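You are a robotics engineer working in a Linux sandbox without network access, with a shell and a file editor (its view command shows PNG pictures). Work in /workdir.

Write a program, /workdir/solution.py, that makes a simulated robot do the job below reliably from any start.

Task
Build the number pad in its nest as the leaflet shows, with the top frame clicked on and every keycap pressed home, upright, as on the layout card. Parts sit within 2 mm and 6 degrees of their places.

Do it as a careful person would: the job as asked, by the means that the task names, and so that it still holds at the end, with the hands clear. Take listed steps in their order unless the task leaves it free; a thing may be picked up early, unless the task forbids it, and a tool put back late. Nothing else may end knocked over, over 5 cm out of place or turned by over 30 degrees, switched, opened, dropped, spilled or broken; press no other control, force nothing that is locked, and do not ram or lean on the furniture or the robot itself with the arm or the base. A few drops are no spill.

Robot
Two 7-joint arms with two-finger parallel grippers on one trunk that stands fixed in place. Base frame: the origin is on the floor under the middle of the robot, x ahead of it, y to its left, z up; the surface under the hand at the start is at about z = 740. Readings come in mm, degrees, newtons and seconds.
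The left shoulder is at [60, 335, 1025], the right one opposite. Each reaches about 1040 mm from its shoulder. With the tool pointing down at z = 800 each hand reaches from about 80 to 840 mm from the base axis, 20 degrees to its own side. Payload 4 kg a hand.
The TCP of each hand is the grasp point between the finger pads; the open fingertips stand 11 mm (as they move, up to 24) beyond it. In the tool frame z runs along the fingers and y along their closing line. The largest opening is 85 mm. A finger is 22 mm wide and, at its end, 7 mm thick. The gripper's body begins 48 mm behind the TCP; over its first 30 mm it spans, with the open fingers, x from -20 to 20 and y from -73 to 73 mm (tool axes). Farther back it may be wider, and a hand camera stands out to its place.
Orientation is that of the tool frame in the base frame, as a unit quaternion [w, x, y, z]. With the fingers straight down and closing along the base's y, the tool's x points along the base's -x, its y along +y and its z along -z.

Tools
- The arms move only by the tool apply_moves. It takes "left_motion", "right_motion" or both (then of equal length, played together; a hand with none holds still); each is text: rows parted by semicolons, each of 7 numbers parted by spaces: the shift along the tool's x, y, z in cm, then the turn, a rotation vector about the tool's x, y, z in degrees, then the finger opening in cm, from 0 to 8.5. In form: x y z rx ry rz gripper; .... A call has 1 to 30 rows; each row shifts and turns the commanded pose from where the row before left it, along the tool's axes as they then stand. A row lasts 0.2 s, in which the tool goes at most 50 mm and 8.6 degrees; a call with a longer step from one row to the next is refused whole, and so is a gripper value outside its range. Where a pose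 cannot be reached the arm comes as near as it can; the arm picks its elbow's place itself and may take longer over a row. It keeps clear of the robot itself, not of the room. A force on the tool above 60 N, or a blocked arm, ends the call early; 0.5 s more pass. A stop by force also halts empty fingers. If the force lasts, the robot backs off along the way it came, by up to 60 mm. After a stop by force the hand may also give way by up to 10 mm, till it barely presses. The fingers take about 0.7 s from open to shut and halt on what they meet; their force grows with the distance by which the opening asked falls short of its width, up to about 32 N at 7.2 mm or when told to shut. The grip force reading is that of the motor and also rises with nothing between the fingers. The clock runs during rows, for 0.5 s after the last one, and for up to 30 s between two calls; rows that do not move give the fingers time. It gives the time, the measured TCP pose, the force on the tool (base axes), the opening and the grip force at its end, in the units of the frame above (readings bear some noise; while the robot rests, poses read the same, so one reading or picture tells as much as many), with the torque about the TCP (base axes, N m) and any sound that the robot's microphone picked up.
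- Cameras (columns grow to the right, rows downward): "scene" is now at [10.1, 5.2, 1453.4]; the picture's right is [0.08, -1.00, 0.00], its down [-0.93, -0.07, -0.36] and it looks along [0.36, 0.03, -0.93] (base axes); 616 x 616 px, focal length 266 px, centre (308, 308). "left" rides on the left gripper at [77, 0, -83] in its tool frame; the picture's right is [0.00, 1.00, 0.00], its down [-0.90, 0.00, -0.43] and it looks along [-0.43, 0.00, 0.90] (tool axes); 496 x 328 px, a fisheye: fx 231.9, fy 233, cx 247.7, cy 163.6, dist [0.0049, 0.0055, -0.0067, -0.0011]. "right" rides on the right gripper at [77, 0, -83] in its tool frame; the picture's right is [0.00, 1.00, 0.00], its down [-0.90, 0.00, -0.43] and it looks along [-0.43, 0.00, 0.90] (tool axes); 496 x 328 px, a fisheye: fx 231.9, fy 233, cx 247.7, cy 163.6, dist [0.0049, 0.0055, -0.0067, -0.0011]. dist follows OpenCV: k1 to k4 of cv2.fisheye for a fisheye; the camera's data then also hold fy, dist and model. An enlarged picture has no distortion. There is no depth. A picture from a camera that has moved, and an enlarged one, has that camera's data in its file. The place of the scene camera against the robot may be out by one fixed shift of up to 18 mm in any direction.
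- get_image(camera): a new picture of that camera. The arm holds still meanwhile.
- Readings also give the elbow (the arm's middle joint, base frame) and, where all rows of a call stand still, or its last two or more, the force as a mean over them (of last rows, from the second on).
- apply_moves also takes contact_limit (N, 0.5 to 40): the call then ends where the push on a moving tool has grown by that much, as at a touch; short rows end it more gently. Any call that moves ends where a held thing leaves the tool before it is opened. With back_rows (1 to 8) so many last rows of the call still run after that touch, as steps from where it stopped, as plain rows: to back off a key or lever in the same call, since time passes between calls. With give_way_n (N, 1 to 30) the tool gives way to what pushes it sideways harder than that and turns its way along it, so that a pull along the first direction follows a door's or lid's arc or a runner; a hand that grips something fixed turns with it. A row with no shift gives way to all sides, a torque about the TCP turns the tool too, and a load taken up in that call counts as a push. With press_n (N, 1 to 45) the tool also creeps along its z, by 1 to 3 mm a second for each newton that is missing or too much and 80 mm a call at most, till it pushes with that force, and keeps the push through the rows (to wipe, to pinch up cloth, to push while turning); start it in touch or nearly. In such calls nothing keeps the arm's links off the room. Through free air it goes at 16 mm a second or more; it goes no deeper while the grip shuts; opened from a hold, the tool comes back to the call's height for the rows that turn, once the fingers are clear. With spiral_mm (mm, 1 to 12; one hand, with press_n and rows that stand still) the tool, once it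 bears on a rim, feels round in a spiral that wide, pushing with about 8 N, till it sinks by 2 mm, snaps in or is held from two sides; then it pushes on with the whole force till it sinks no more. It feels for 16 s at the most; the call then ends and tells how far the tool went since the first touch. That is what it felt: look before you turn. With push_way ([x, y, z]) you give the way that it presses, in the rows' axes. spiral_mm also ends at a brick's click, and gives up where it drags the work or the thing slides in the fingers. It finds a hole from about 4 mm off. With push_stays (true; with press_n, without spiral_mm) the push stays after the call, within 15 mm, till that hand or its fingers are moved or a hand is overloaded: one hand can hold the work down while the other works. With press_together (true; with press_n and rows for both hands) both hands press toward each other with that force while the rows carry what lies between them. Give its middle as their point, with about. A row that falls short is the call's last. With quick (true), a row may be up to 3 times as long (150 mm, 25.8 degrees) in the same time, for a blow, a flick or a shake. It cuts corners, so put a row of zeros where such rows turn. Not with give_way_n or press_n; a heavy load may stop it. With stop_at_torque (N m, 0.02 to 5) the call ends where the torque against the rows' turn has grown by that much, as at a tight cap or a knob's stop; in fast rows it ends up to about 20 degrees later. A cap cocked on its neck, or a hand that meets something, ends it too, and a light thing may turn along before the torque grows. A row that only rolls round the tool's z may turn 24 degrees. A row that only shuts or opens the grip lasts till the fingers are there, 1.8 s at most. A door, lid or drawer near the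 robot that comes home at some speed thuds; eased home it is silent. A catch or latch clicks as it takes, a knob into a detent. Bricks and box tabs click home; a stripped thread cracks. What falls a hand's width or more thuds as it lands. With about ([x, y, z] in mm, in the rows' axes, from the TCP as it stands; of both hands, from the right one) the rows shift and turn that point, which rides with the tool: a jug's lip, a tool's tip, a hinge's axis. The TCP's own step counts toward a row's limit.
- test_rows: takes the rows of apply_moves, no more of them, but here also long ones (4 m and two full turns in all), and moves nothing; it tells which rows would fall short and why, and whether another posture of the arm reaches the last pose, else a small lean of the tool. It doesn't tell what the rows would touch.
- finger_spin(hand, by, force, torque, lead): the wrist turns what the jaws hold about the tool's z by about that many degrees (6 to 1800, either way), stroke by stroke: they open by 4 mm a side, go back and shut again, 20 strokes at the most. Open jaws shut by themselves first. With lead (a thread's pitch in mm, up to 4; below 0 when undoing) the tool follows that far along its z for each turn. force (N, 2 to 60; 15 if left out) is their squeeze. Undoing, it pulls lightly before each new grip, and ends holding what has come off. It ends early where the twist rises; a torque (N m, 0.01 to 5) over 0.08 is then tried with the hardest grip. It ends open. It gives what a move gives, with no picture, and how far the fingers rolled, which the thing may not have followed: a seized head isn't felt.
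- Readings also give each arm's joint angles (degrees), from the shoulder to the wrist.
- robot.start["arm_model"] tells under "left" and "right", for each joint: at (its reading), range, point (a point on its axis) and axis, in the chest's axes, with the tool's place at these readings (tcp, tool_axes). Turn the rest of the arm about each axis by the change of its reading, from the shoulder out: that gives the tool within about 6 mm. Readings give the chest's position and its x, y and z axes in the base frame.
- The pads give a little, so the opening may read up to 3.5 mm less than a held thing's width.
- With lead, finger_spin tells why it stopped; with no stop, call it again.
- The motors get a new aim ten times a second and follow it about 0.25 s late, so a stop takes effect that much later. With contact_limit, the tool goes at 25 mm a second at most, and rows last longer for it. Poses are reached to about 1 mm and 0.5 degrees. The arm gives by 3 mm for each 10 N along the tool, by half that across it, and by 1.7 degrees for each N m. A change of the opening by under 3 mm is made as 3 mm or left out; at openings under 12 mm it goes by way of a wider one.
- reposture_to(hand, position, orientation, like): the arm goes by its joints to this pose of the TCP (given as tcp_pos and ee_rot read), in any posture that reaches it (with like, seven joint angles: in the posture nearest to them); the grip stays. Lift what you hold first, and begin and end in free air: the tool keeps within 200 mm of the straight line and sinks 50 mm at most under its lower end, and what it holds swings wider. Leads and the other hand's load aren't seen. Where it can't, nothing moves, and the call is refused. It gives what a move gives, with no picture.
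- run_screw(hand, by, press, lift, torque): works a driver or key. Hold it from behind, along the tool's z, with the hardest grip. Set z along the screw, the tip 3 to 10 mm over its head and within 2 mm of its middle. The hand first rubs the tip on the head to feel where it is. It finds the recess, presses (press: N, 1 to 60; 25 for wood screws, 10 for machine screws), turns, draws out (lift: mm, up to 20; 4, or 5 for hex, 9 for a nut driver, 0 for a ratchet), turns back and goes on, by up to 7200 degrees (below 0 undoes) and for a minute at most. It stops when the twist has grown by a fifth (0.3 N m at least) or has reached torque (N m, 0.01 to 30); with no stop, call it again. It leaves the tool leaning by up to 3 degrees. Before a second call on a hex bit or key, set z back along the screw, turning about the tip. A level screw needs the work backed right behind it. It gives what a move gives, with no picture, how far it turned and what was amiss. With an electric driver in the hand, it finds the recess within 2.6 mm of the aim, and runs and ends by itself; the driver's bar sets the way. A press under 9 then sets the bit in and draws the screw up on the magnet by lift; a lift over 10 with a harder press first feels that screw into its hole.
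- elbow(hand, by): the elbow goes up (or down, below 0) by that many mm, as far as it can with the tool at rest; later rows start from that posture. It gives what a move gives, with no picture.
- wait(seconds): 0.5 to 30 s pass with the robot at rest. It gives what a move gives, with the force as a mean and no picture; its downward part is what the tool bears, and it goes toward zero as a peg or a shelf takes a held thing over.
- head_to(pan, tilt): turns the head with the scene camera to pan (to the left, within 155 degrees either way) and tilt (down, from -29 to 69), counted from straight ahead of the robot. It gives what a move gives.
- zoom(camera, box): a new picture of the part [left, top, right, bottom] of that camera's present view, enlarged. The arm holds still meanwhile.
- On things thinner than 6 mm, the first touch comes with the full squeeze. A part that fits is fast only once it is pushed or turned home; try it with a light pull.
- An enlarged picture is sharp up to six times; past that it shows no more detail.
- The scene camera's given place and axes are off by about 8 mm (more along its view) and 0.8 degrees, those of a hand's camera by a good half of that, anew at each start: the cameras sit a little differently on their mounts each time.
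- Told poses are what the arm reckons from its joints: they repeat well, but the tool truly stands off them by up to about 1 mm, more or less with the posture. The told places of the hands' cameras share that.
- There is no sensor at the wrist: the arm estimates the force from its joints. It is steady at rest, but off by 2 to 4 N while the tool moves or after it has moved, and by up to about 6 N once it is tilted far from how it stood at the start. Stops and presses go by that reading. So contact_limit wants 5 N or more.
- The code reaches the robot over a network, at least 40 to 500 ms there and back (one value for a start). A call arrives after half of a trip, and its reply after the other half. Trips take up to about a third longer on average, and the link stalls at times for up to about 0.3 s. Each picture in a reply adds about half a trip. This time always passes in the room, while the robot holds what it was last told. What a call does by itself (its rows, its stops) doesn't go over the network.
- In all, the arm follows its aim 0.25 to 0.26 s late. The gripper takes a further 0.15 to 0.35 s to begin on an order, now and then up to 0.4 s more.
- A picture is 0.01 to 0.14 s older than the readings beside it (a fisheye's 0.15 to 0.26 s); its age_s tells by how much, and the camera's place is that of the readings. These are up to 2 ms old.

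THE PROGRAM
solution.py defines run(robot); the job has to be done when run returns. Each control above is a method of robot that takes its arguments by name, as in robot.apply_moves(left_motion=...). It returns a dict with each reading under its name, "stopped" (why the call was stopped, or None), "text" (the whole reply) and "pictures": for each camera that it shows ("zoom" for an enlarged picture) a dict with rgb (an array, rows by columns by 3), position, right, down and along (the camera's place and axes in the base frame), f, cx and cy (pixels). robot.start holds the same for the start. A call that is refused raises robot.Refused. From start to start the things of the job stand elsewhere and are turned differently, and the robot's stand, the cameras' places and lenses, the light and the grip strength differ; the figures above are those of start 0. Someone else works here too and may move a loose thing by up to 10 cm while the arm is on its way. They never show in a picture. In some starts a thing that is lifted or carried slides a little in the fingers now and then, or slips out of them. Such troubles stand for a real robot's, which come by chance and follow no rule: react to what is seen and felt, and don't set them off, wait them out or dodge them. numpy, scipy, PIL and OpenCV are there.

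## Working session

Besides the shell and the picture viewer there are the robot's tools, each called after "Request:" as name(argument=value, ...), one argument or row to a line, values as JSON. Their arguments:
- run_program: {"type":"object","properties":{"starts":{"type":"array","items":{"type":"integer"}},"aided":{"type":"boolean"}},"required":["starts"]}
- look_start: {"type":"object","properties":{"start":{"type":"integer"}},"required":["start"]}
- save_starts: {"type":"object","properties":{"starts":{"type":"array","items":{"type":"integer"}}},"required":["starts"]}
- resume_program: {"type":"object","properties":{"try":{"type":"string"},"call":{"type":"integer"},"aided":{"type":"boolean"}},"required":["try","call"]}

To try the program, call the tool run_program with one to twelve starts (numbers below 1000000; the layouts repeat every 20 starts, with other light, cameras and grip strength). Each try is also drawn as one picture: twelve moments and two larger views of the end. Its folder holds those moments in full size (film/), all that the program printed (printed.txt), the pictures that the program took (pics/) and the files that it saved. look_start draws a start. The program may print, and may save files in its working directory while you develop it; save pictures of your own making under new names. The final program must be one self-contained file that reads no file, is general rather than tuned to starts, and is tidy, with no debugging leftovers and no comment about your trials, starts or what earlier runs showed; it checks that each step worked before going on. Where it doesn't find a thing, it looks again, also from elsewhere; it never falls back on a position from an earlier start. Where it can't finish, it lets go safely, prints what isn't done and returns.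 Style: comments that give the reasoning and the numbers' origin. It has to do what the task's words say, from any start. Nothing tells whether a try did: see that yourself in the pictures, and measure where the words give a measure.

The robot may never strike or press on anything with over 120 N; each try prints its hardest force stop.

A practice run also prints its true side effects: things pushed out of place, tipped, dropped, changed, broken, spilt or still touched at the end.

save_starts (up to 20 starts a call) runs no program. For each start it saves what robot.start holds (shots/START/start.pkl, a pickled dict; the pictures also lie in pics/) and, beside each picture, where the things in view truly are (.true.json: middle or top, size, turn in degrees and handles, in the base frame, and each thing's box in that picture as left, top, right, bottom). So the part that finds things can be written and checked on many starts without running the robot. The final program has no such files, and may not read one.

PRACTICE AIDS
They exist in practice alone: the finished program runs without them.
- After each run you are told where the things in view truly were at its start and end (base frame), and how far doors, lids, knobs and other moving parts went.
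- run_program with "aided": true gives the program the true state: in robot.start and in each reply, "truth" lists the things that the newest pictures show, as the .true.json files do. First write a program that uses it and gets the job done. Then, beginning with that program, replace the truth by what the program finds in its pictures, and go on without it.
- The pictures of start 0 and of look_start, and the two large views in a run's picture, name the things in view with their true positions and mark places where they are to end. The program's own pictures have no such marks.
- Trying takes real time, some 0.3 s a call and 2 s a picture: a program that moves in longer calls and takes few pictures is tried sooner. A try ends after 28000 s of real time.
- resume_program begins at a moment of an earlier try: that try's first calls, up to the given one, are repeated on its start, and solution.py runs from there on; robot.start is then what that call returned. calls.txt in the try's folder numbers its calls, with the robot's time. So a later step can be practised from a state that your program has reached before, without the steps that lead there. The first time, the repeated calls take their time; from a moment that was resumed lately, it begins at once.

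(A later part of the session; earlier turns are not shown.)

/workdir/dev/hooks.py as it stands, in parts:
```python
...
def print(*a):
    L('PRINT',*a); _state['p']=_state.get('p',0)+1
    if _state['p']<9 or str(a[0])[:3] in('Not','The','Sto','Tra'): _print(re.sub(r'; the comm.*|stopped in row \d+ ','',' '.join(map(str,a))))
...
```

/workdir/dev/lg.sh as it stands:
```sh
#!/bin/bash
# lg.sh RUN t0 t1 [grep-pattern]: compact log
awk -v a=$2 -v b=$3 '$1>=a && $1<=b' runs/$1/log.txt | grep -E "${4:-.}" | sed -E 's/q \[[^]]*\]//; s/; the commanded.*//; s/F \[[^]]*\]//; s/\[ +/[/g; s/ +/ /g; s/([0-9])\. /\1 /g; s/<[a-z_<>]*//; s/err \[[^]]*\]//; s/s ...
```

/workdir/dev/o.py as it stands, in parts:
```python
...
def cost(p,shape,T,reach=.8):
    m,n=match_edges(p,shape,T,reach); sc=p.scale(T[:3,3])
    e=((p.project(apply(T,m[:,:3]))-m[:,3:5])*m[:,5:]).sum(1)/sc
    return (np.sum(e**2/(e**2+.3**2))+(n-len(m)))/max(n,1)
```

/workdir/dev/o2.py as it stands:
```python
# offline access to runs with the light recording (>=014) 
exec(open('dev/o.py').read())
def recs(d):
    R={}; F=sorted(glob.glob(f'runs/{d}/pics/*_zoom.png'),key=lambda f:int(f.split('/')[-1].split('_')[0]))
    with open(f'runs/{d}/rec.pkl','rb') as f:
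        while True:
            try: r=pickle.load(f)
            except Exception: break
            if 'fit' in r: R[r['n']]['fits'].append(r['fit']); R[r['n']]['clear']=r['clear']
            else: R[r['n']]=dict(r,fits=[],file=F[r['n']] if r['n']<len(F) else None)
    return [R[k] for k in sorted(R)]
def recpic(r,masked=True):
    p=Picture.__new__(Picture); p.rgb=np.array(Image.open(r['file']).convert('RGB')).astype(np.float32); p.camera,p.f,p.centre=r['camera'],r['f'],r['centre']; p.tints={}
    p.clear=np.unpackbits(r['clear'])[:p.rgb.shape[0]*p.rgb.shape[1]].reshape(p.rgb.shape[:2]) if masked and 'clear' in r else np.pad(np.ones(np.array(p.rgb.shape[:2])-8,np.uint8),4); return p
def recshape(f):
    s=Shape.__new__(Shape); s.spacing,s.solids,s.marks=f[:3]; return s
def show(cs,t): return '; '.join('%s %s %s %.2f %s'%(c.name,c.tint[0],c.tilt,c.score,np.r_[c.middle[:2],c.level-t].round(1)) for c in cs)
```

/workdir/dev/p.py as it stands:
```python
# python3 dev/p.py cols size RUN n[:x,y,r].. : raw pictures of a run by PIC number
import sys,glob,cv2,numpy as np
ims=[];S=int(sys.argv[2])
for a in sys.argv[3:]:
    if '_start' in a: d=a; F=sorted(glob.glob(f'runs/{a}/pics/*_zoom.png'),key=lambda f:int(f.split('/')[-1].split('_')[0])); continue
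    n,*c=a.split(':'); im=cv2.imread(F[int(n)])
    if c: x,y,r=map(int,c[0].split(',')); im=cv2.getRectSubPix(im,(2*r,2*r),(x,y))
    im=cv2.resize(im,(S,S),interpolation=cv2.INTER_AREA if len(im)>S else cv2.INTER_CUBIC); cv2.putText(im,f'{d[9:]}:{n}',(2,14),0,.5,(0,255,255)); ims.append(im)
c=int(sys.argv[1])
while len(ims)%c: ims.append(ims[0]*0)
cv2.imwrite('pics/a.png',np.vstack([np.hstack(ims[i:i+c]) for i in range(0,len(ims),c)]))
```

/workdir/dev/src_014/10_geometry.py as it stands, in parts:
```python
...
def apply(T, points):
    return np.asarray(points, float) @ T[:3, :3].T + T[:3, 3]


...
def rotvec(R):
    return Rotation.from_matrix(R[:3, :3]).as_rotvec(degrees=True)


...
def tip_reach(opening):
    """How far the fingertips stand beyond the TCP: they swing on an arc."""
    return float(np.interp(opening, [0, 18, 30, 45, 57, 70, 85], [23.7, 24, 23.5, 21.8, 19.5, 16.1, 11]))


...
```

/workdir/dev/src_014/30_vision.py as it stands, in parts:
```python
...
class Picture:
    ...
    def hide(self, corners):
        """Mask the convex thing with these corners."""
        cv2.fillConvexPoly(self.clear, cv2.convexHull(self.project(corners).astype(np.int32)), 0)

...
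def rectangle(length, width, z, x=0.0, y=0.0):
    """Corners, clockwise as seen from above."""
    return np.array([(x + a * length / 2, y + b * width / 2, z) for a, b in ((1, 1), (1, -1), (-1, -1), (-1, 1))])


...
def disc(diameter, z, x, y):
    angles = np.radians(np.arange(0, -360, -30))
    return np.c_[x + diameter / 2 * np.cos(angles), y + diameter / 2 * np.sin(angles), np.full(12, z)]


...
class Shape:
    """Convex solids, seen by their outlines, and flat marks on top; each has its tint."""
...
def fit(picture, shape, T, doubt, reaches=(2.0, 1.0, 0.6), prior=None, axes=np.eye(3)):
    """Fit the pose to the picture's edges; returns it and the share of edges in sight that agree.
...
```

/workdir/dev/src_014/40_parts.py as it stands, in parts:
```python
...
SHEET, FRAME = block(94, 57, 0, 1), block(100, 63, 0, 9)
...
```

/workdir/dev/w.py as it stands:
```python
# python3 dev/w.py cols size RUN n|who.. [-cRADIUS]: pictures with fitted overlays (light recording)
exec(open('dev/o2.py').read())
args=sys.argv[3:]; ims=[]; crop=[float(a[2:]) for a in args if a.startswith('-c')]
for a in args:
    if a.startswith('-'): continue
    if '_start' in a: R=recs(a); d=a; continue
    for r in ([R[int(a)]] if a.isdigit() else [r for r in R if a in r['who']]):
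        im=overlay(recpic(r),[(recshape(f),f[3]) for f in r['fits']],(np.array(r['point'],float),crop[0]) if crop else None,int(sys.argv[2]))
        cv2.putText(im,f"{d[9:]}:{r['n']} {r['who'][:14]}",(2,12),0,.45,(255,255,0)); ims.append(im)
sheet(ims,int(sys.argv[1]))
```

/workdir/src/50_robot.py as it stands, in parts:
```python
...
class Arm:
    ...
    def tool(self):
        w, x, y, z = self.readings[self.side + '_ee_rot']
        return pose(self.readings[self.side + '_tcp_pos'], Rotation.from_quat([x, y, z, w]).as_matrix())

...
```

```bash
cd /workdir; W=190 dev/lg.sh 016_start56 68 135
```

```text
 69.2 l go [449.1 109.9 825.6] yaw 2  open 69.2/0N 
 69.2 FIT fit_layer 0.99 [448.69 110.71 756.16 0.02 0.02 1.62] d [0.04 0.14 -0.53 0.02 0.02 -0.08] #13
 69.2 FIT fit_layer 0.60 [448.76 110.74 756.43 -0.7 -0.7 1.52] d [0.11 0.16 -6.26 -0.89 6.48 -0.22]
 70.1 l go [449.8 109.5 786.2] yaw 1  open 69.2/0N 
 71.7 l lower [449.7 111.3 771.8] yaw 1  open 69.2/0N 
 72.8 l set_grip [449.5 111.3 771.8] yaw 1 open 53.2/1N 
 73.8 l go [448.9 111.1 793.9] yaw 1  open 53.2/1N 
 75.8 l go [410.7 -73.9 793.5] yaw -0  open 53.2/2N 
 75.8 FIT fit_layer 0.80 [412.41 -73.5 774.64 0.51 -3.24 0.34] d [-2.47 0.99 3.22 -0.51 -3.02 -0.43] #14
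 75.8 FIT refit_nest 0.97 [411.03 -74.66 740.05 0 0 -0.01] d [0.64 0.01 -0.15 0 0 0.04]
 76.9 l go [410.5 -75.2 789 ] yaw -0  open 53.2/1N 
 79.0 l lower [410.7 -75.7 776.7] yaw -0  open 53.2/3N 
 80.2 l set_grip [410.4 -75.5 775.2] yaw -1 open 66.0/0N 
 81.1 l rise [410.8 -74.8 825.9] yaw -1  open 66.0/0N 
 82.3 l go [410.3 -74.6 826 ] yaw 0  open 69.2/0N 
 82.3 FIT fit_layer 0.50 [416.82 -74.89 761.96 1.45 2.63 0.74] d [-2.57 0.77 5.76 1.45 2.63 0.78] #15
 82.3 FIT fit_layer 0.50 [418.81 -75.43 765.31 0.5 -5.06 -0.58] d [-0.58 0.24 3.11 0.53 2.14 -0.5 ]
 82.3 PRINT the blue dome sheet: not where it was
 82.3 == lay blue dome sheet
 85.6 l park [400.1 450.8 998.9] yaw 45  open 69.2/0N 
 85.6 FIT fit_layer 0.38 [444.1 307.43 757.27 -0 0 0.46] d [-0.79 0.6 0.07 -0 0 0.46] #16
 85.6 FIT fit_layer 0.36 [419.16 139.84 757.15 -0 0 91.61] d [-0.24 1.01 -0.05 -0 0 -0.39]
 85.6 FIT fit_layer 0.38 [418.49 166.84 756.97 0 0 -88.34] d [-0.9 -0.49 -0.23 0 0 -0.34]
 85.6 FIT fit_layer 0.32 [425.9 288.84 757.25 -0 -0 -88.86] d [0.51 0.01 0.05 -0 0 3.14]
 85.6 FIT fit_layer 0.35 [355.27 288.4 757.05 -0 0 91.28] d [0.38 -0.43 -0.15 -0 0 3.28]
 85.6 FIT fit_layer 0.23 [434.96 228.53 757.88 0 -0 94.1 ] d [-0.93 -0.31 0.68 0 0 -1.9 ]
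 85.6 FIT fit_layer 0.83 [413.7 -75.85 759.32 -0 -0 -0.9 ] d [-1.2 0.32 2.12 -0 -0 -0.9 ] #17
 89.5 r go [410.6 -75.2 824.7] yaw -0  open 69.5/0N 
 89.5 FIT fit_layer 1.00 [408.3 -75.49 764.19 -0.03 -4.66 -0.59] d [-6.39 -0.64 4.86 -0.06 -4.66 0.32] #18
 89.5 FIT fit_layer 0.51 [417.6 -75.55 765.21 -0.42 -5.2 -0.58] d [2.9 -0.7 -0.11 -0.37 2.01 0.3 ]
 90.4 r go [409.7 -75.3 793.7] yaw 0  open 69.5/0N 
 92.0 r lower [409.4 -75.4 780.3] yaw 0  open 69.5/0N 
 93.4 r set_grip [409.6 -75.5 780.2] yaw 0 open 55.2/1N 
 94.1 r go [409.6 -74.7 794.1] yaw 0  open 55.2/0N 
 95.3 r go [412.3 -74.4 793.6] yaw 1  open 55.2/0N 
 95.3 FIT fit_layer 0.91 [410.88 -74.74 775.36 -0.73 -2.06 0.23] d [-1.33 -0.26 2.29 0.51 -1.98 -0.19] #19
 95.3 FIT refit_nest 0.97 [409.69 -74.46 739.58 -0 -0.04 0.06] d [0.12 0.19 -0.32 -0 -0.04 -0.02]
 96.4 r go [412 -73.9 787.8] yaw 1  open 55.2/1N 
 98.5 r lower [412.2 -74.5 775.5] yaw 1  open 56.4/4N 
 99.7 r set_grip [412.1 -74.7 774.5] yaw 0 open 66.0/0N 
 100.6 r rise [412 -74.4 826 ] yaw 0  open 66.0/0N 
 101.8 r go [410.2 -74.7 825.5] yaw 0  open 69.2/0N 
 101.8 FIT fit_layer 0.90 [410.78 -74.5 754.07 0.01 -0.16 0.02] d [1.2 0.16 -1.83 0.01 -0.16 -0.06] #20
 101.8 FIT fit_layer 0.54 [410.84 -74.48 756.84 -3.29 -4.89 -0.61] d [1.27 0.17 -5.06 -3.25 2.3 -0.9 ]
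 101.8 RET lay True 
 101.8 == lay top frame
 104.6 r park [399.4 -450.2 1000.2] yaw -45  open 69.2/0N 
 104.6 FIT fit_layer 1.00 [441.95 286.02 758.14 0 -0 1.93] d [-1.44 -1.31 0.94 0 -0 -2.07] #21
 109.9 l go [442.1 285.4 825.6] yaw -178  open 75.1/0N 
 109.9 FIT fit_layer 0.94 [442.09 286.92 757.26 0.07 -0.14 1.55] d [0.15 -0.1 -0.87 0.08 -0.14 -0.38] #22
 109.9 FIT fit_layer 0.46 [440.95 286.88 759.1 0.14 -5.59 1.56] d [-1 -0.14 -5.04 0.02 1.61 -0.37]
 110.8 l go [443.1 287.5 790.8] yaw -179  open 75.1/0N 
 112.4 l lower [442.1 287.2 777.2] yaw -178  open 75.1/0N 
 114.3 l set_grip [442.2 287.2 777.4] yaw -178 open 62.8/35N 
 115.2 l go [441.6 287 798.1] yaw -178  open 62.8/35N 
 118.0 l go [410.6 -74.7 798 ] yaw 180  open 62.8/36N 
 118.0 FIT fit_layer 0.90 [410.37 -74.42 778.12 0.99 -0.22 -0.06] d [-0.12 -0.56 -0.26 0.92 0.08 0.01] #23
 118.0 FIT refit_nest 0.88 [410.24 -74.05 739.77 -0 0.06 -0.11] d [-0.15 0.62 -0.43 -0 0.06 -0.07]
 119.1 l go [410.4 -74 789.7] yaw 180  open 62.8/35N 
 120.8 l lower [410.4 -74.4 782.3] yaw 180  open 62.8/35N 
 122.0 l set_grip [410.5 -74.3 781.9] yaw 180 open 72.0/0N 
 122.8 l rise [410.9 -73.8 825.9] yaw 180  open 72.0/0N 
 123.9 l go [410.6 -74.9 826.5] yaw 180  open 74.8/0N 
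 123.9 FIT fit_layer 0.99 [410.41 -74.28 762.39 0.05 -0.12 -0.03] d [1.02 0.38 1.19 0.05 -0.12 0.01] #24
 123.9 FIT fit_layer 0.99 [410.57 -74.28 762.64 0.03 -0.29 -0.03] d [1.18 0.38 -4.56 0.03 6.91 0.02]
 125.6 l set_grip [410.6 -74.8 826.5] yaw 180 open 0.0/26N 
 126.3 l go [411.1 -75.1 798.3] yaw -180  open 0.0/26N 
 128.9 l press [410.5 -75.7 793.6] yaw 180 open 0.0/26N heard: snap
 129.7 l press [410.2 -74.1 797.6] yaw 180  open 0.0/26N 
 130.4 l rise [410.4 -74 826.6] yaw 180  open 0.0/26N 
 130.4 RET press True 
 130.4 RET lay True 
 130.4 == fit_key 7
 134.7 l park [399.9 450.2 1001.9] yaw 45  open 0.0/27N 
 134.7 CAPS 1.2s 9 w 0 1.19 [369.2 27.9 -0 ] #26
 134.7 CAPS 1.5s 3 w 0 1.20 [544.2 88.4 0 ]; 9 w 0 1.19 [369.2 28 -0 ]; 7 w 0 1.17 [529 -18.3 -0 ]; DEL r 0 1.11 [519.1 -77.2 -0 ] #27
 134.7 CAPS 1.4s 4 w 0 1.21 [252.1 -316.6 -0 ]; 0 w 0 1.21 [284.6 -123.2 -0 ]; 6 w 0 1.20 [296.6 -267.1 -0 ]; 5 w 0 1.19 [473.4 -168.7 0 ]; 8 w 0 1.19 [250.1 -270.3 -0 ]; None w 97 0.77 [382
 134.7 CAPS 1.1s 5 w 0 1.20 [473.4 -168.6 0 ]; DEL r 0 1.11 [519.2 -77.2 -0 ]; ENT g 0 0.89 [619.3 -180.2 -0 ]; None w 97 0.81 [382.8 -160.4 -0 ] #29
 134.7 CAPS 0.6s 4 w 0 1.20 [252.1 -316.6 -0 ]; 2 w 0 1.17 [374.3 -428.6 -0 ]; 8 w 0 1.16 [250.1 -270.3 -0 ]; None w 48 0.67 [299.4 -269.4 -0 ] #30
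 134.7 CAPS 0.3s 2 w 0 1.15 [374.2 -428.6 -0 ] #31
```

```bash
cd /workdir && python3 dev/w.py 3 520 016_start56 13 14 15 18 19 20
```

```text
(no output)
```

View /workdir/pics/a.png

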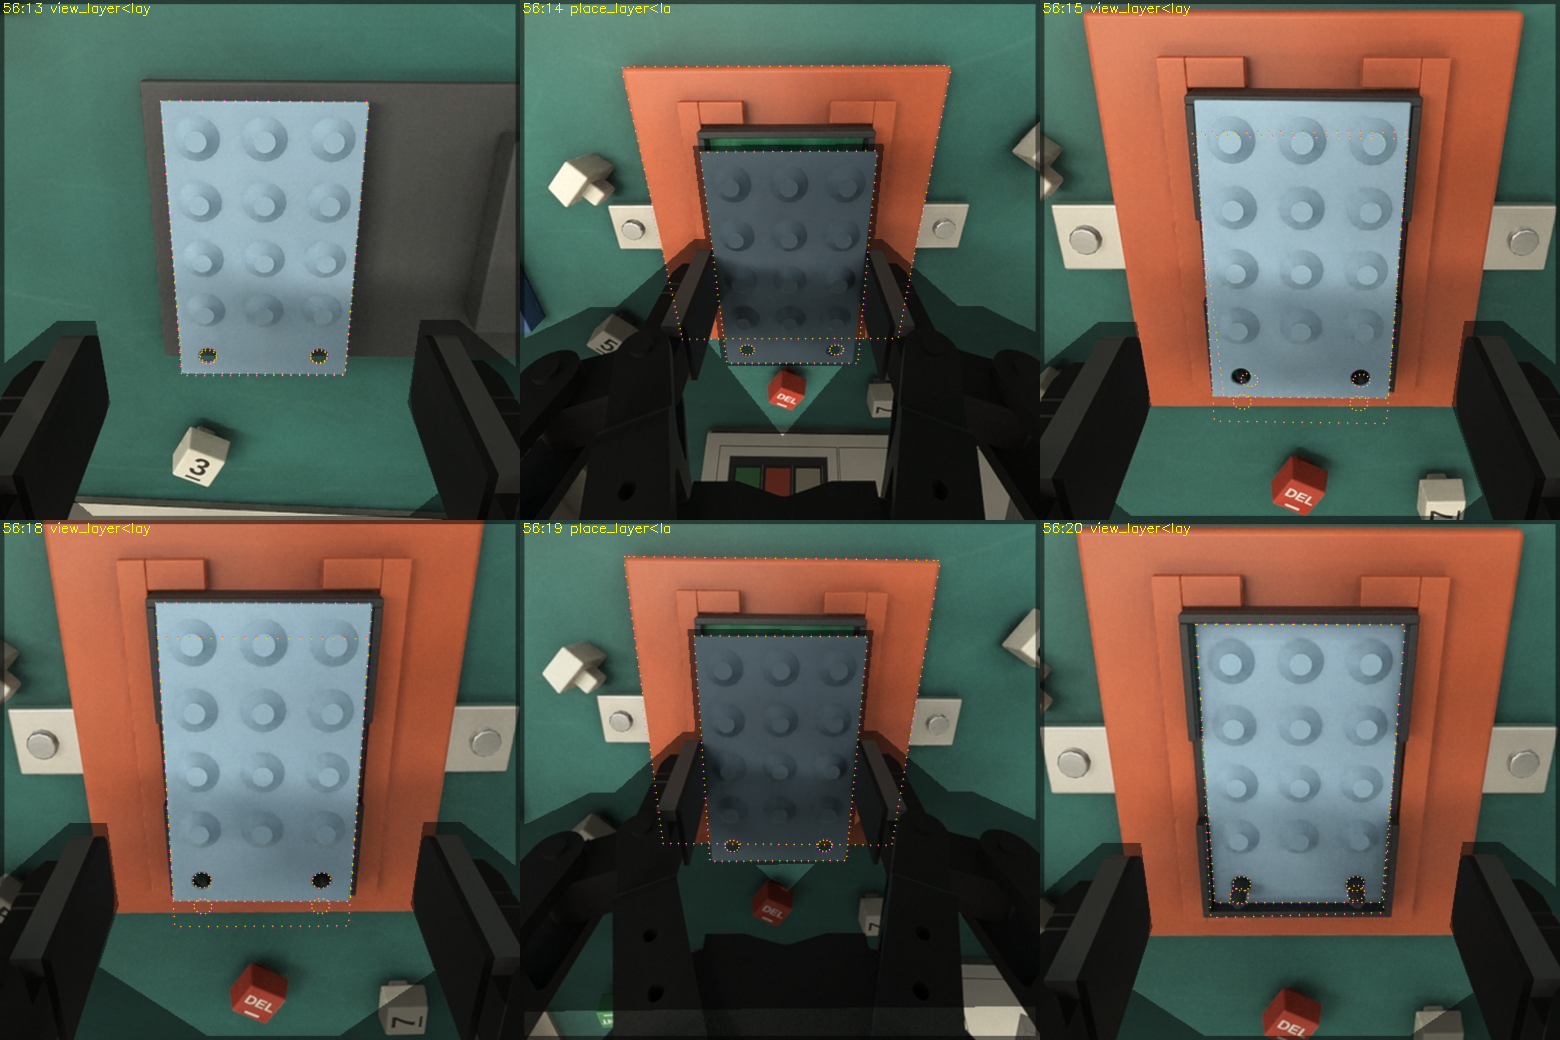

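```bash
cd /workdir && for r in runs/01[456]_*; do awk -v r=${r:5} '/== lay/{n=$4" "$5} /set_grip<pick_layer/{match($0,/open [0-9.]+\/[0-9]+N/); g=substr($0,RSTART,RLENGTH); z=$0; sub(/\].*/,"",z); sub(/.* /,"",z); arm=$2} /PIC.*place_layer/{p=1;next} p==1&&/FIT fit_layer/{d=$0; sub(/.* d /,"",d); a=$4; p=2} /lower<place_layer/{e=$0; sub(/.*err/,"",e); sub(/F.*/,"",e); if(n!="top frame")print r,n,arm,g,a,d,"| lower",e}' $r/log.txt; done | sed -E 's/\[ +/[/g; s/ +/ /g'
```

```text
014_start26 green membrane l open 56.8/11N 0.91 [-0.37 0.34 -0.54 -0.39 0.18 -0.09] | lower [-0.49 0.16 -0.05] open 56.8/11N 
014_start26 blue dome l open 56.8/7N 0.99 [-0.4 0.21 -0.49 -0.03 0.02 -0.04] | lower [0.29 -0.21 0.26] open 56.8/8N 
014_start30 green membrane l open 56.8/6N 0.92 [0.24 1.15 0.49 -1.7 0.19 0.02] | lower [0.51 -0.17 0.43] open 56.8/7N 
014_start30 blue dome l open 56.4/5N 0.99 [-0.11 0.49 -0.41 -0.06 -0.11 -0.05] | lower [-0.1 0.43 -0.36] open 56.8/8N 
014_start35 green membrane l open 56.8/6N 0.97 [0.45 0.17 -0.54 -0.53 0.02 -0.01] | lower [0.44 0.29 -0.04] open 56.8/6N 
014_start35 blue dome l open 56.4/6N 0.97 [-0.27 0.08 -0.61 -0.11 -0.05 -0.11] | lower [0.09 -0.09 0.16] open 56.8/7N 
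015_start44 green membrane l open 56.8/8N 0.89 [0.39 0.08 -0.26 0.56 0.46 -0.08] | lower [0.29 0.16 0.16] open 56.8/8N 
015_start44 blue dome l open 56.8/7N 1.00 [-0.43 0.24 -0.31 0.15 0.08 -0.09] | lower [-0.26 0.32 0.25] open 56.8/7N 
015_start48 green membrane l open 56.7/6N 0.91 [-0.35 0.04 -0.09 -1.02 0.43 -0.31] | lower [0.2 -0.28 0.48] open 56.7/5N 
015_start48 blue dome l open 54.2/1N 0.90 [-1.33 0.2 2.14 0.56 -2.02 0.37] | lower [-0.17 0.14 0.52] open 54.9/2N 
015_start56 green membrane l open 56.8/10N 0.92 [-0.3 0.42 -0.32 -0.98 0.19 -0. ] | lower [0.36 -0.49 0.04] open 56.8/10N 
015_start56 blue dome l open 56.0/2N 0.99 [0.35 0.14 -0.24 0.01 -0.06 0.16] | lower [-0.15 0.14 0.16] open 56.8/8N 
015_start58 green membrane l open 56.9/7N 0.91 [-0.26 0.26 -0.1 -0.6 0.16 -0.06] | lower [0.52 -0.04 0.49] open 56.9/7N 
015_start58 blue dome l open 54.4/1N 0.96 [-1.55 0.5 2.11 -0.18 -2. -0.79] | lower [0.16 0.08 1.13] open 54.8/1N 
015_start58 blue dome l open 54.8/1N 1.00 [-0.26 0.41 0.55 -0.17 -0.53 -0.35] | lower [-0.13 -0.03 0.51] open 56.9/7N 
015_start59 green membrane l open 56.7/5N 0.90 [-0.47 -0.15 -0.05 0.31 0.4 -0.01] | lower [0.26 -0.2 0.5 ] open 56.7/5N 
015_start59 blue dome l open 56.4/4N 1.00 [0.17 -0.12 -0.54 -0.34 -0.2 -0.11] | lower [0.46 -0.44 -0.21] open 56.7/7N 
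016_start44 green membrane l open 56.8/8N 0.90 [0.07 -0.07 -0.46 0.23 0.61 0.04] | lower [0.13 0.28 0.71] open 56.8/8N 
016_start44 blue dome l open 56.4/4N 1.00 [0.16 -0.07 -0.64 0.09 0.03 -0.2 ] | lower [-0.07 -0.24 -0.17] open 56.8/6N 
016_start45 green membrane l open 56.8/6N 0.91 [0.28 0.05 -0.03 -0.38 0.18 0.02] | lower [1.02 -0.16 0.16] open 56.8/6N 
016_start45 blue dome l open 56.4/4N 0.99 [-0.39 -0.22 -0.47 0.01 0.03 0.07] | lower [-0.03 -0.09 0.18] open 56.8/5N 
016_start48 green membrane l open 56.7/6N 0.91 [-0.3 0.57 -0.24 -0.89 0.47 0.02] | lower [0.09 0.64 0.34] open 56.7/7N 
016_start48 blue dome l open 56.4/4N 1.00 [0.01 0.65 -0.31 -0.71 0.05 0.34] | lower [0.72 0.34 0.4 ] open 56.7/7N 
016_start56 green membrane l open 56.8/11N 0.91 [-0.34 0.39 0. -0.9 0.01 0.16] | lower [0.37 -0.09 0.34] open 56.8/10N 
016_start56 blue dome l open 53.2/1N 0.80 [-2.47 0.99 3.22 -0.51 -3.02 -0.43] | lower [0.32 -0.81 0.72] open 53.2/3N 
016_start56 blue dome r open 55.2/1N 0.91 [-1.33 -0.26 2.29 0.51 -1.98 -0.19] | lower [0.45 -0.13 0.74] open 56.4/4N 
```

```bash
cd /workdir && cat > dev/a17.py <<'E'
exec(open('dev/o2.py').read())
for d in ('016_start56','015_start58','015_start48','016_start45'):
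    for r in recs(d):
        if 'place_layer' in r['who'] and r['done']==['green membrane']:
            p=recpic(r,False); f=r['fits'][0]; tool=r['tool']; op=r['opening'][r['cam']=='right']
            tip,gap=tip_reach(op),op/2
            for side in (-1, 1):
                root = rectangle(23, 22, tip - 38, 0, side * (gap + 11)); p.hide(apply(tool, np.vstack([rectangle(23, 8, tip + 0.5, 0, side * (gap + 4)), root])))
                p.hide(apply(tool, np.vstack([root * [1.5, 1, 1], rectangle(40, 75, -48, 0, side * 37)])))
            out=[]
            for w in (57,56,55,54,53):
                k=w/57; sh=Shape(3,[('blue',SHEET*[1,k,1])],[('dark',[disc(6,1,39.1,y)*[1,k,1] for y in(-19,19)])])
                T,a=fit(p,sh,f[4],[4,3,3,2,6,3],(3,1.5,.8,.6),f[4],tool[:3,:3]); out.append('%d: %.2f c%.2f %s'%(w,a,cost(p,sh,T),(np.r_[(T-f[4])[:3,3]@tool[:3,:3],rotvec(T[:3,:3]@f[4][:3,:3].T)@tool[:3,:3]])[[0,2,4]].round(1)))
            print(d,r['n'],'open',op,' | '.join(out))
E
python3 dev/a17.py; python3 dev/p.py 2 760 016_start56 14:250,270,150 016_start45 14:250,270,150
```

```text
016_start56 14 open 53.2 57: 0.73 c0.34 [-2.5  3.3 -3.1] | 56: 0.86 c0.27 [-2.   2.2 -2.2] | 55: 0.92 c0.20 [-1.5  1.2 -1.3] | 54: 0.99 c0.10 [-0.9  0.1 -0.4] | 53: 0.99 c0.10 [-0.3 -1.1  0.5]
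016_start56 19 open 55.2 57: 0.88 c0.22 [-1.3  2.3 -2. ] | 56: 0.96 c0.11 [-0.8  1.1 -0.9] | 55: 0.97 c0.07 [-0.2 -0.3  0.2] | 54: 0.93 c0.13 [ 0.5 -1.6  1.3] | 53: 0.84 c0.22 [ 1.  -2.9  2.4]
015_start58 14 open 54.4 57: 0.95 c0.16 [-1.5  2.1 -2. ] | 56: 0.98 c0.10 [-1.   1.  -1.1] | 55: 1.00 c0.07 [-0.4 -0.2 -0.2] | 54: 0.98 c0.09 [ 0.3 -1.4  0.7] | 53: 0.92 c0.18 [ 0.9 -2.6  1.5]
015_start58 16 open 56.9 57: 1.00 c0.08 [-0.3  0.5 -0.5] | 56: 0.94 c0.14 [ 0.3 -0.6  0.4] | 55: 0.87 c0.23 [ 0.9 -1.8  1.4] | 54: 0.83 c0.32 [ 1.4 -2.9  2.2] | 53: 0.68 c0.37 [ 2. -4.  3.]
015_start48 14 open 54.9 57: 0.90 c0.21 [-1.3  2.1 -2. ] | 56: 0.99 c0.10 [-0.8  1.  -1.1] | 55: 1.00 c0.05 [-0.3 -0.2 -0.1] | 54: 0.99 c0.14 [ 0.2 -1.3  0.8] | 53: 0.80 c0.22 [ 0.7 -2.5  1.8]
016_start45 14 open 56.8 57: 0.99 c0.07 [-0.4 -0.5  0. ] | 56: 0.96 c0.13 [ 0.1 -1.6  0.9] | 55: 0.81 c0.21 [ 0.7 -2.8  1.8] | 54: 0.75 c0.30 [ 1.2 -3.9  2.7] | 53: 0.67 c0.33 [ 1.7 -5.   3.5]
```

View /workdir/pics/a.png

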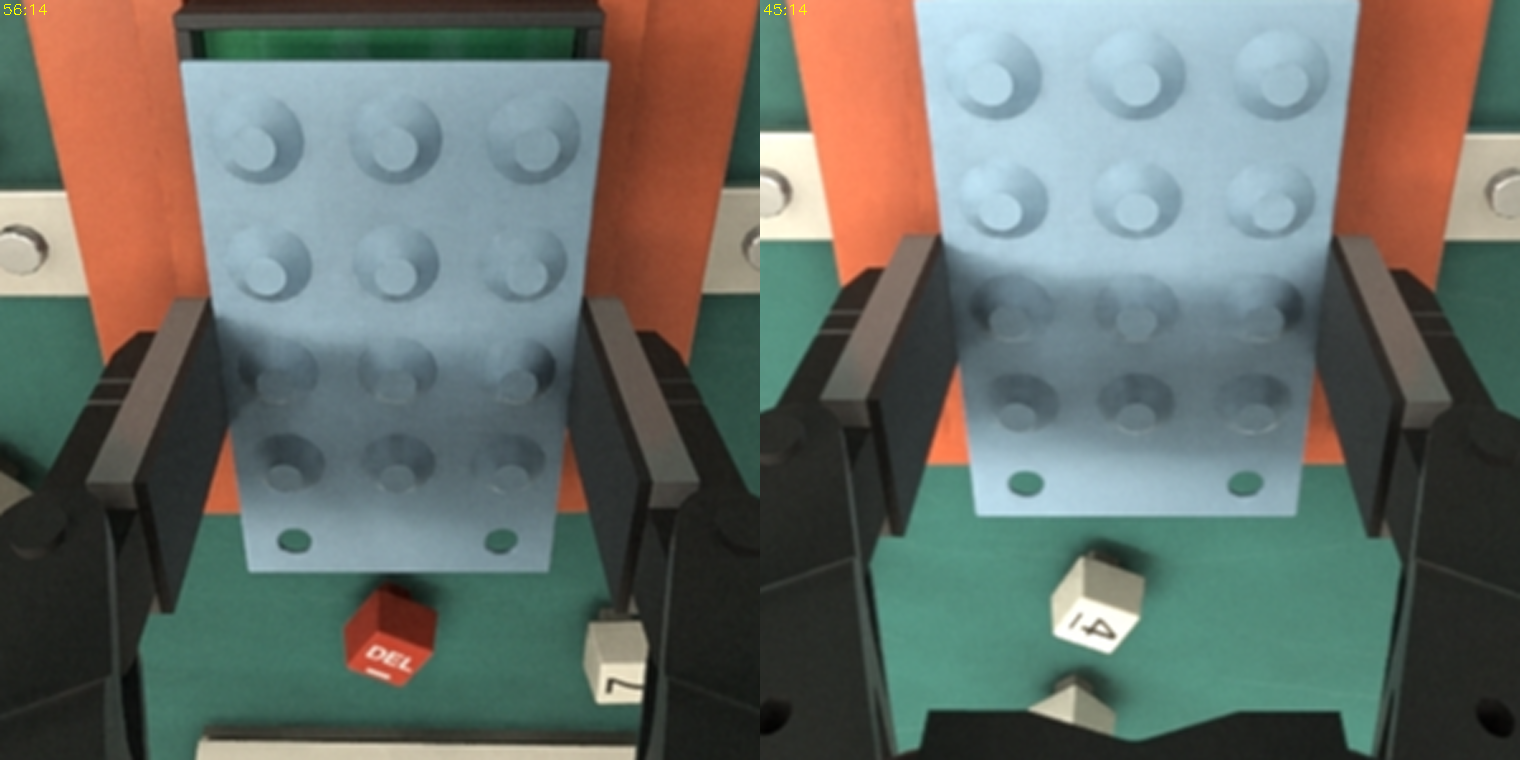

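```bash
cd /workdir && W=170 dev/lg.sh 016_start56 0 1000 | grep -v -E "FIT|RET (press|insert|fit_key)" | awk '/== fit_key 1/{p=1} /== fit_key 2/{p=0} p' | head -120
```

```text
 347.4 == fit_key 1
 352.2 r go [382.7 -159.9 826.5] yaw 47  open 30.0/0N 
 352.2 CAPS 0.2s None w 97 0.79 [382.4 -160.6 0 ] #54
 353.5 r go [381.7 -161 793.1] yaw 45  open 30.0/0N 
 355.3 r lower [381.7 -160.3 775.4] yaw 45  open 30.0/0N 
 356.4 r set_grip [381.7 -160.3 775.4] yaw 45 open 17.9/5N 
 358.0 r rise [382.4 -160.2 826.4] yaw 45  open 17.9/5N 
 362.2 r travel [494.3 28.3 825.5] yaw 173  open 17.9/5N 
 362.9 r go [494.1 28.2 778.6] yaw 173  open 17.9/5N 
 364.7 r lower [493.8 27.6 768.9] yaw 173  open 17.9/5N 
 365.9 r set_grip [493.8 27.6 768.8] yaw 173 open 30.4/0N 
 367.6 r rise [494.8 27.6 826.1] yaw 173  open 30.4/0N 
 369.9 r go [515 25.6 826.3] yaw 173  open 30.4/0N 
 369.9 CAPS 0.1s None w 48 1.20 [513.4 25.4 -0 ] #55
 369.9 == fit_key 1
 375.3 r park [399.9 -450.6 1000.1] yaw -45  open 30.4/0N 
 378.5 l go [513.9 26.3 825 ] yaw -7  open 30.0/0N 
 378.5 CAPS 0.1s None w 48 0.80 [514.4 25.6 0 ] #56
 380.0 l go [515.5 25.2 794.5] yaw -7  open 30.0/0N 
 381.8 l lower [514 26 775.1] yaw -7  open 30.0/0N 
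 382.9 l set_grip [513.9 26.1 775.1] yaw -7 open 17.9/5N 
 384.5 l rise [514.1 26 826.4] yaw -7  open 17.9/5N 
 385.9 l go [513.9 25.3 784.5] yaw 11  open 17.9/5N 
 387.6 l lower [514 25.7 775.7] yaw 11  open 17.9/6N 
 388.6 l set_grip [514 25.6 775.7] yaw 11 open 30.4/0N 
 390.2 l rise [513.5 25.4 825.7] yaw 11  open 30.4/0N 
 391.3 l go [514.5 25.7 826.3] yaw 11  open 30.4/0N 
 391.3 CAPS 0.1s None w 48 0.86 [516.1 25.6 0 ] #57
 391.3 == fit_key 1
 393.2 l go [516.2 26.2 826.4] yaw 9  open 30.4/0N 
 393.2 CAPS 0.1s None w 48 0.86 [516.6 25.9 0 ] #58
 394.7 l go [516.7 25.4 793.6] yaw 9  open 30.4/0N 
 396.5 l lower [516.3 26.4 775.4] yaw 9  open 30.4/0N 
 397.8 l set_grip [516.3 26.4 775.5] yaw 9 open 17.9/10N 
 399.4 l rise [516.6 25.7 826.8] yaw 9  open 17.9/10N 
 400.1 l go [514.7 25.2 786.2] yaw 10  open 17.9/9N 
 402.1 l lower [514.1 25.3 775.2] yaw 10  open 17.9/10N 
 403.3 l set_grip [514.1 25.2 775.3] yaw 11 open 30.4/0N 
 405.0 l rise [514.2 25.2 826.5] yaw 11  open 30.4/0N 
 406.1 l go [514.2 25.2 825 ] yaw 11  open 30.4/0N 
 406.1 CAPS 0.1s None w 48 0.82 [514.3 25.1 0 ] #59
 406.1 == fit_key 1
 408.1 l go [514.7 25 826.4] yaw 13  open 30.4/0N 
 408.1 CAPS 0.1s None w 48 0.78 [514.7 25.2 0 ] #60
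 409.5 l go [514.7 25.2 794.4] yaw 12  open 30.4/0N 
 411.3 l lower [514.8 25.3 775.9] yaw 12  open 30.4/0N 
 412.7 l set_grip [514.6 25.3 775.7] yaw 12 open 17.9/10N 
 414.2 l rise [514.8 25.3 826.7] yaw 12  open 17.9/9N 
 415.0 l go [514.4 25 785.7] yaw 11  open 17.9/10N 
 416.7 l lower [514.4 25.5 775.7] yaw 11  open 17.9/9N 
 417.9 l set_grip [514.4 25.5 775.7] yaw 11 open 30.4/0N 
 419.5 l rise [513.9 25.3 826.3] yaw 11  open 30.4/0N 
 420.6 l go [514 25.3 826 ] yaw 11  open 30.4/0N 
 420.6 CAPS 0.1s None w 48 0.84 [514.4 25.5 0 ] #61
 420.6 == fit_key 1
 422.5 l go [514.1 25.3 826.2] yaw 10  open 30.4/0N 
 422.5 CAPS 0.1s None w 48 0.81 [514.5 25.5 0 ] #62
 424.1 l go [515.2 25.7 793.8] yaw 10  open 30.4/0N 
 425.9 l lower [514.3 25.7 775.4] yaw 10  open 30.4/0N 
 427.3 l set_grip [514.4 25.6 775.4] yaw 10 open 17.9/10N 
 428.9 l rise [514.5 25.5 826.7] yaw 10  open 17.9/10N 
 429.8 l go [514.6 25.8 785.3] yaw 11  open 17.9/10N 
 431.5 l lower [514 25.3 775.9] yaw 11  open 17.9/9N 
 432.7 l set_grip [513.9 25.3 775.9] yaw 11 open 30.4/0N 
 434.2 l rise [513.9 25.1 826.5] yaw 11  open 30.4/0N 
 435.4 l go [513.8 25.4 825.9] yaw 11  open 30.4/0N 
 435.4 CAPS 0.1s None w 48 0.81 [514 26.1 0 ] #63
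 435.4 == fit_key 1
 437.3 l go [514.1 26.4 826 ] yaw 13  open 30.4/0N 
 437.3 CAPS 0.1s None w 48 0.77 [514 25.8 0 ] #64
 438.8 l go [514.9 25.3 793.1] yaw 12  open 30.4/0N 
 440.6 l lower [513.8 25.8 775.7] yaw 12  open 30.4/0N 
 442.6 l set_grip [513.7 25.8 775.5] yaw 12 open 17.9/7N 
 444.1 l rise [513.6 26.3 825.7] yaw 12  open 17.9/8N 
 444.9 l go [514.1 24.7 786.8] yaw 11  open 17.9/8N 
 446.9 l lower [514 24.9 774.7] yaw 11  open 17.9/7N 
 448.0 l set_grip [514 24.9 774.7] yaw 11 open 30.4/0N 
 449.6 l rise [513.6 25.1 825.9] yaw 11  open 30.4/0N 
 450.7 l go [514.5 24.9 825.9] yaw 11  open 30.4/0N 
 450.7 CAPS 0.1s None w 48 0.84 [515.6 25.9 -0 ] #65
 450.7 == fit_key 1
 452.7 l go [515.6 25.8 825.9] yaw 14  open 30.4/0N 
 452.7 CAPS 0.1s None w 48 0.80 [515.3 26.3 0 ] #66
 454.4 l go [514.9 26.7 793.5] yaw 15  open 30.4/0N 
 456.1 l lower [515.1 26.5 775.4] yaw 15  open 30.4/0N 
 458.4 l set_grip [515 26.6 775.4] yaw 15 open 17.9/7N 
 459.9 l rise [515 26.2 826.6] yaw 15  open 17.9/7N 
 460.7 l go [514.9 25 786.5] yaw 11  open 17.9/7N 
 462.6 l lower [513.9 25.2 775.4] yaw 11  open 17.9/8N 
 463.8 l set_grip [513.9 25.2 775.4] yaw 11 open 30.4/0N 
 465.3 l rise [514.2 25.5 826.2] yaw 11  open 30.4/0N 
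 466.5 l go [514 25.5 825.6] yaw 11  open 30.4/0N 
 466.5 CAPS 0.1s None w 48 0.84 [514.9 25.5 0 ] #67
 466.5 == fit_key 1
 468.4 l go [515 25.4 825.8] yaw 11  open 30.4/0N 
 468.4 CAPS 0.1s None w 48 0.85 [514.6 25.3 0 ] #68
 470.1 l go [514.5 25.5 793.3] yaw 11  open 30.4/0N 
 471.9 l lower [514.6 25.9 775.3] yaw 11  open 30.4/0N 
 473.3 l set_grip [514.5 25.9 775.3] yaw 11 open 17.9/10N 
 474.8 l rise [514.8 25.5 826.6] yaw 11  open 17.9/10N 
 475.7 l go [514.4 24.8 785.3] yaw 11  open 17.9/9N 
 477.5 l lower [514.6 25.5 775.6] yaw 11  open 17.9/9N 
 478.9 l set_grip [514.6 25.5 775.6] yaw 11 open 30.4/0N 
 480.4 l rise [514.3 25 825.7] yaw 11  open 30.4/0N 
 481.6 l go [514.2 25.2 825.4] yaw 11  open 30.4/0N 
 481.6 CAPS 0.1s None w 48 0.82 [514.7 25.3 0 ] #69
 481.6 == fit_key 1
 483.5 l go [514.3 25.2 825.4] yaw 13  open 30.4/0N 
 483.5 CAPS 0.1s None w 48 0.82 [514.7 25.6 0 ] #70
 485.0 l go [515.2 25.2 793.9] yaw 14  open 30.4/0N 
 486.8 l lower [514.5 25.6 775.5] yaw 14  open 30.4/0N 
 488.9 l set_grip [514.4 25.6 775.5] yaw 14 open 17.9/8N 
 490.4 l rise [514.9 25 826.4] yaw 14  open 17.9/8N 
 491.2 l go [514.2 25.3 786.1] yaw 11  open 17.9/7N 
 493.1 l lower [513.7 25.1 775.8] yaw 11  open 17.9/7N 
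 494.3 l set_grip [513.7 25.1 775.8] yaw 11 open 30.4/0N 
 495.9 l rise [513.9 25.2 826.1] yaw 11  open 30.4/0N 
 497.0 l go [514.8 25.1 825.8] yaw 11  open 30.4/0N 
 497.0 CAPS 0.1s None w 48 0.82 [513.9 25.1 0 ] #71
 497.0 == fit_key 1
```

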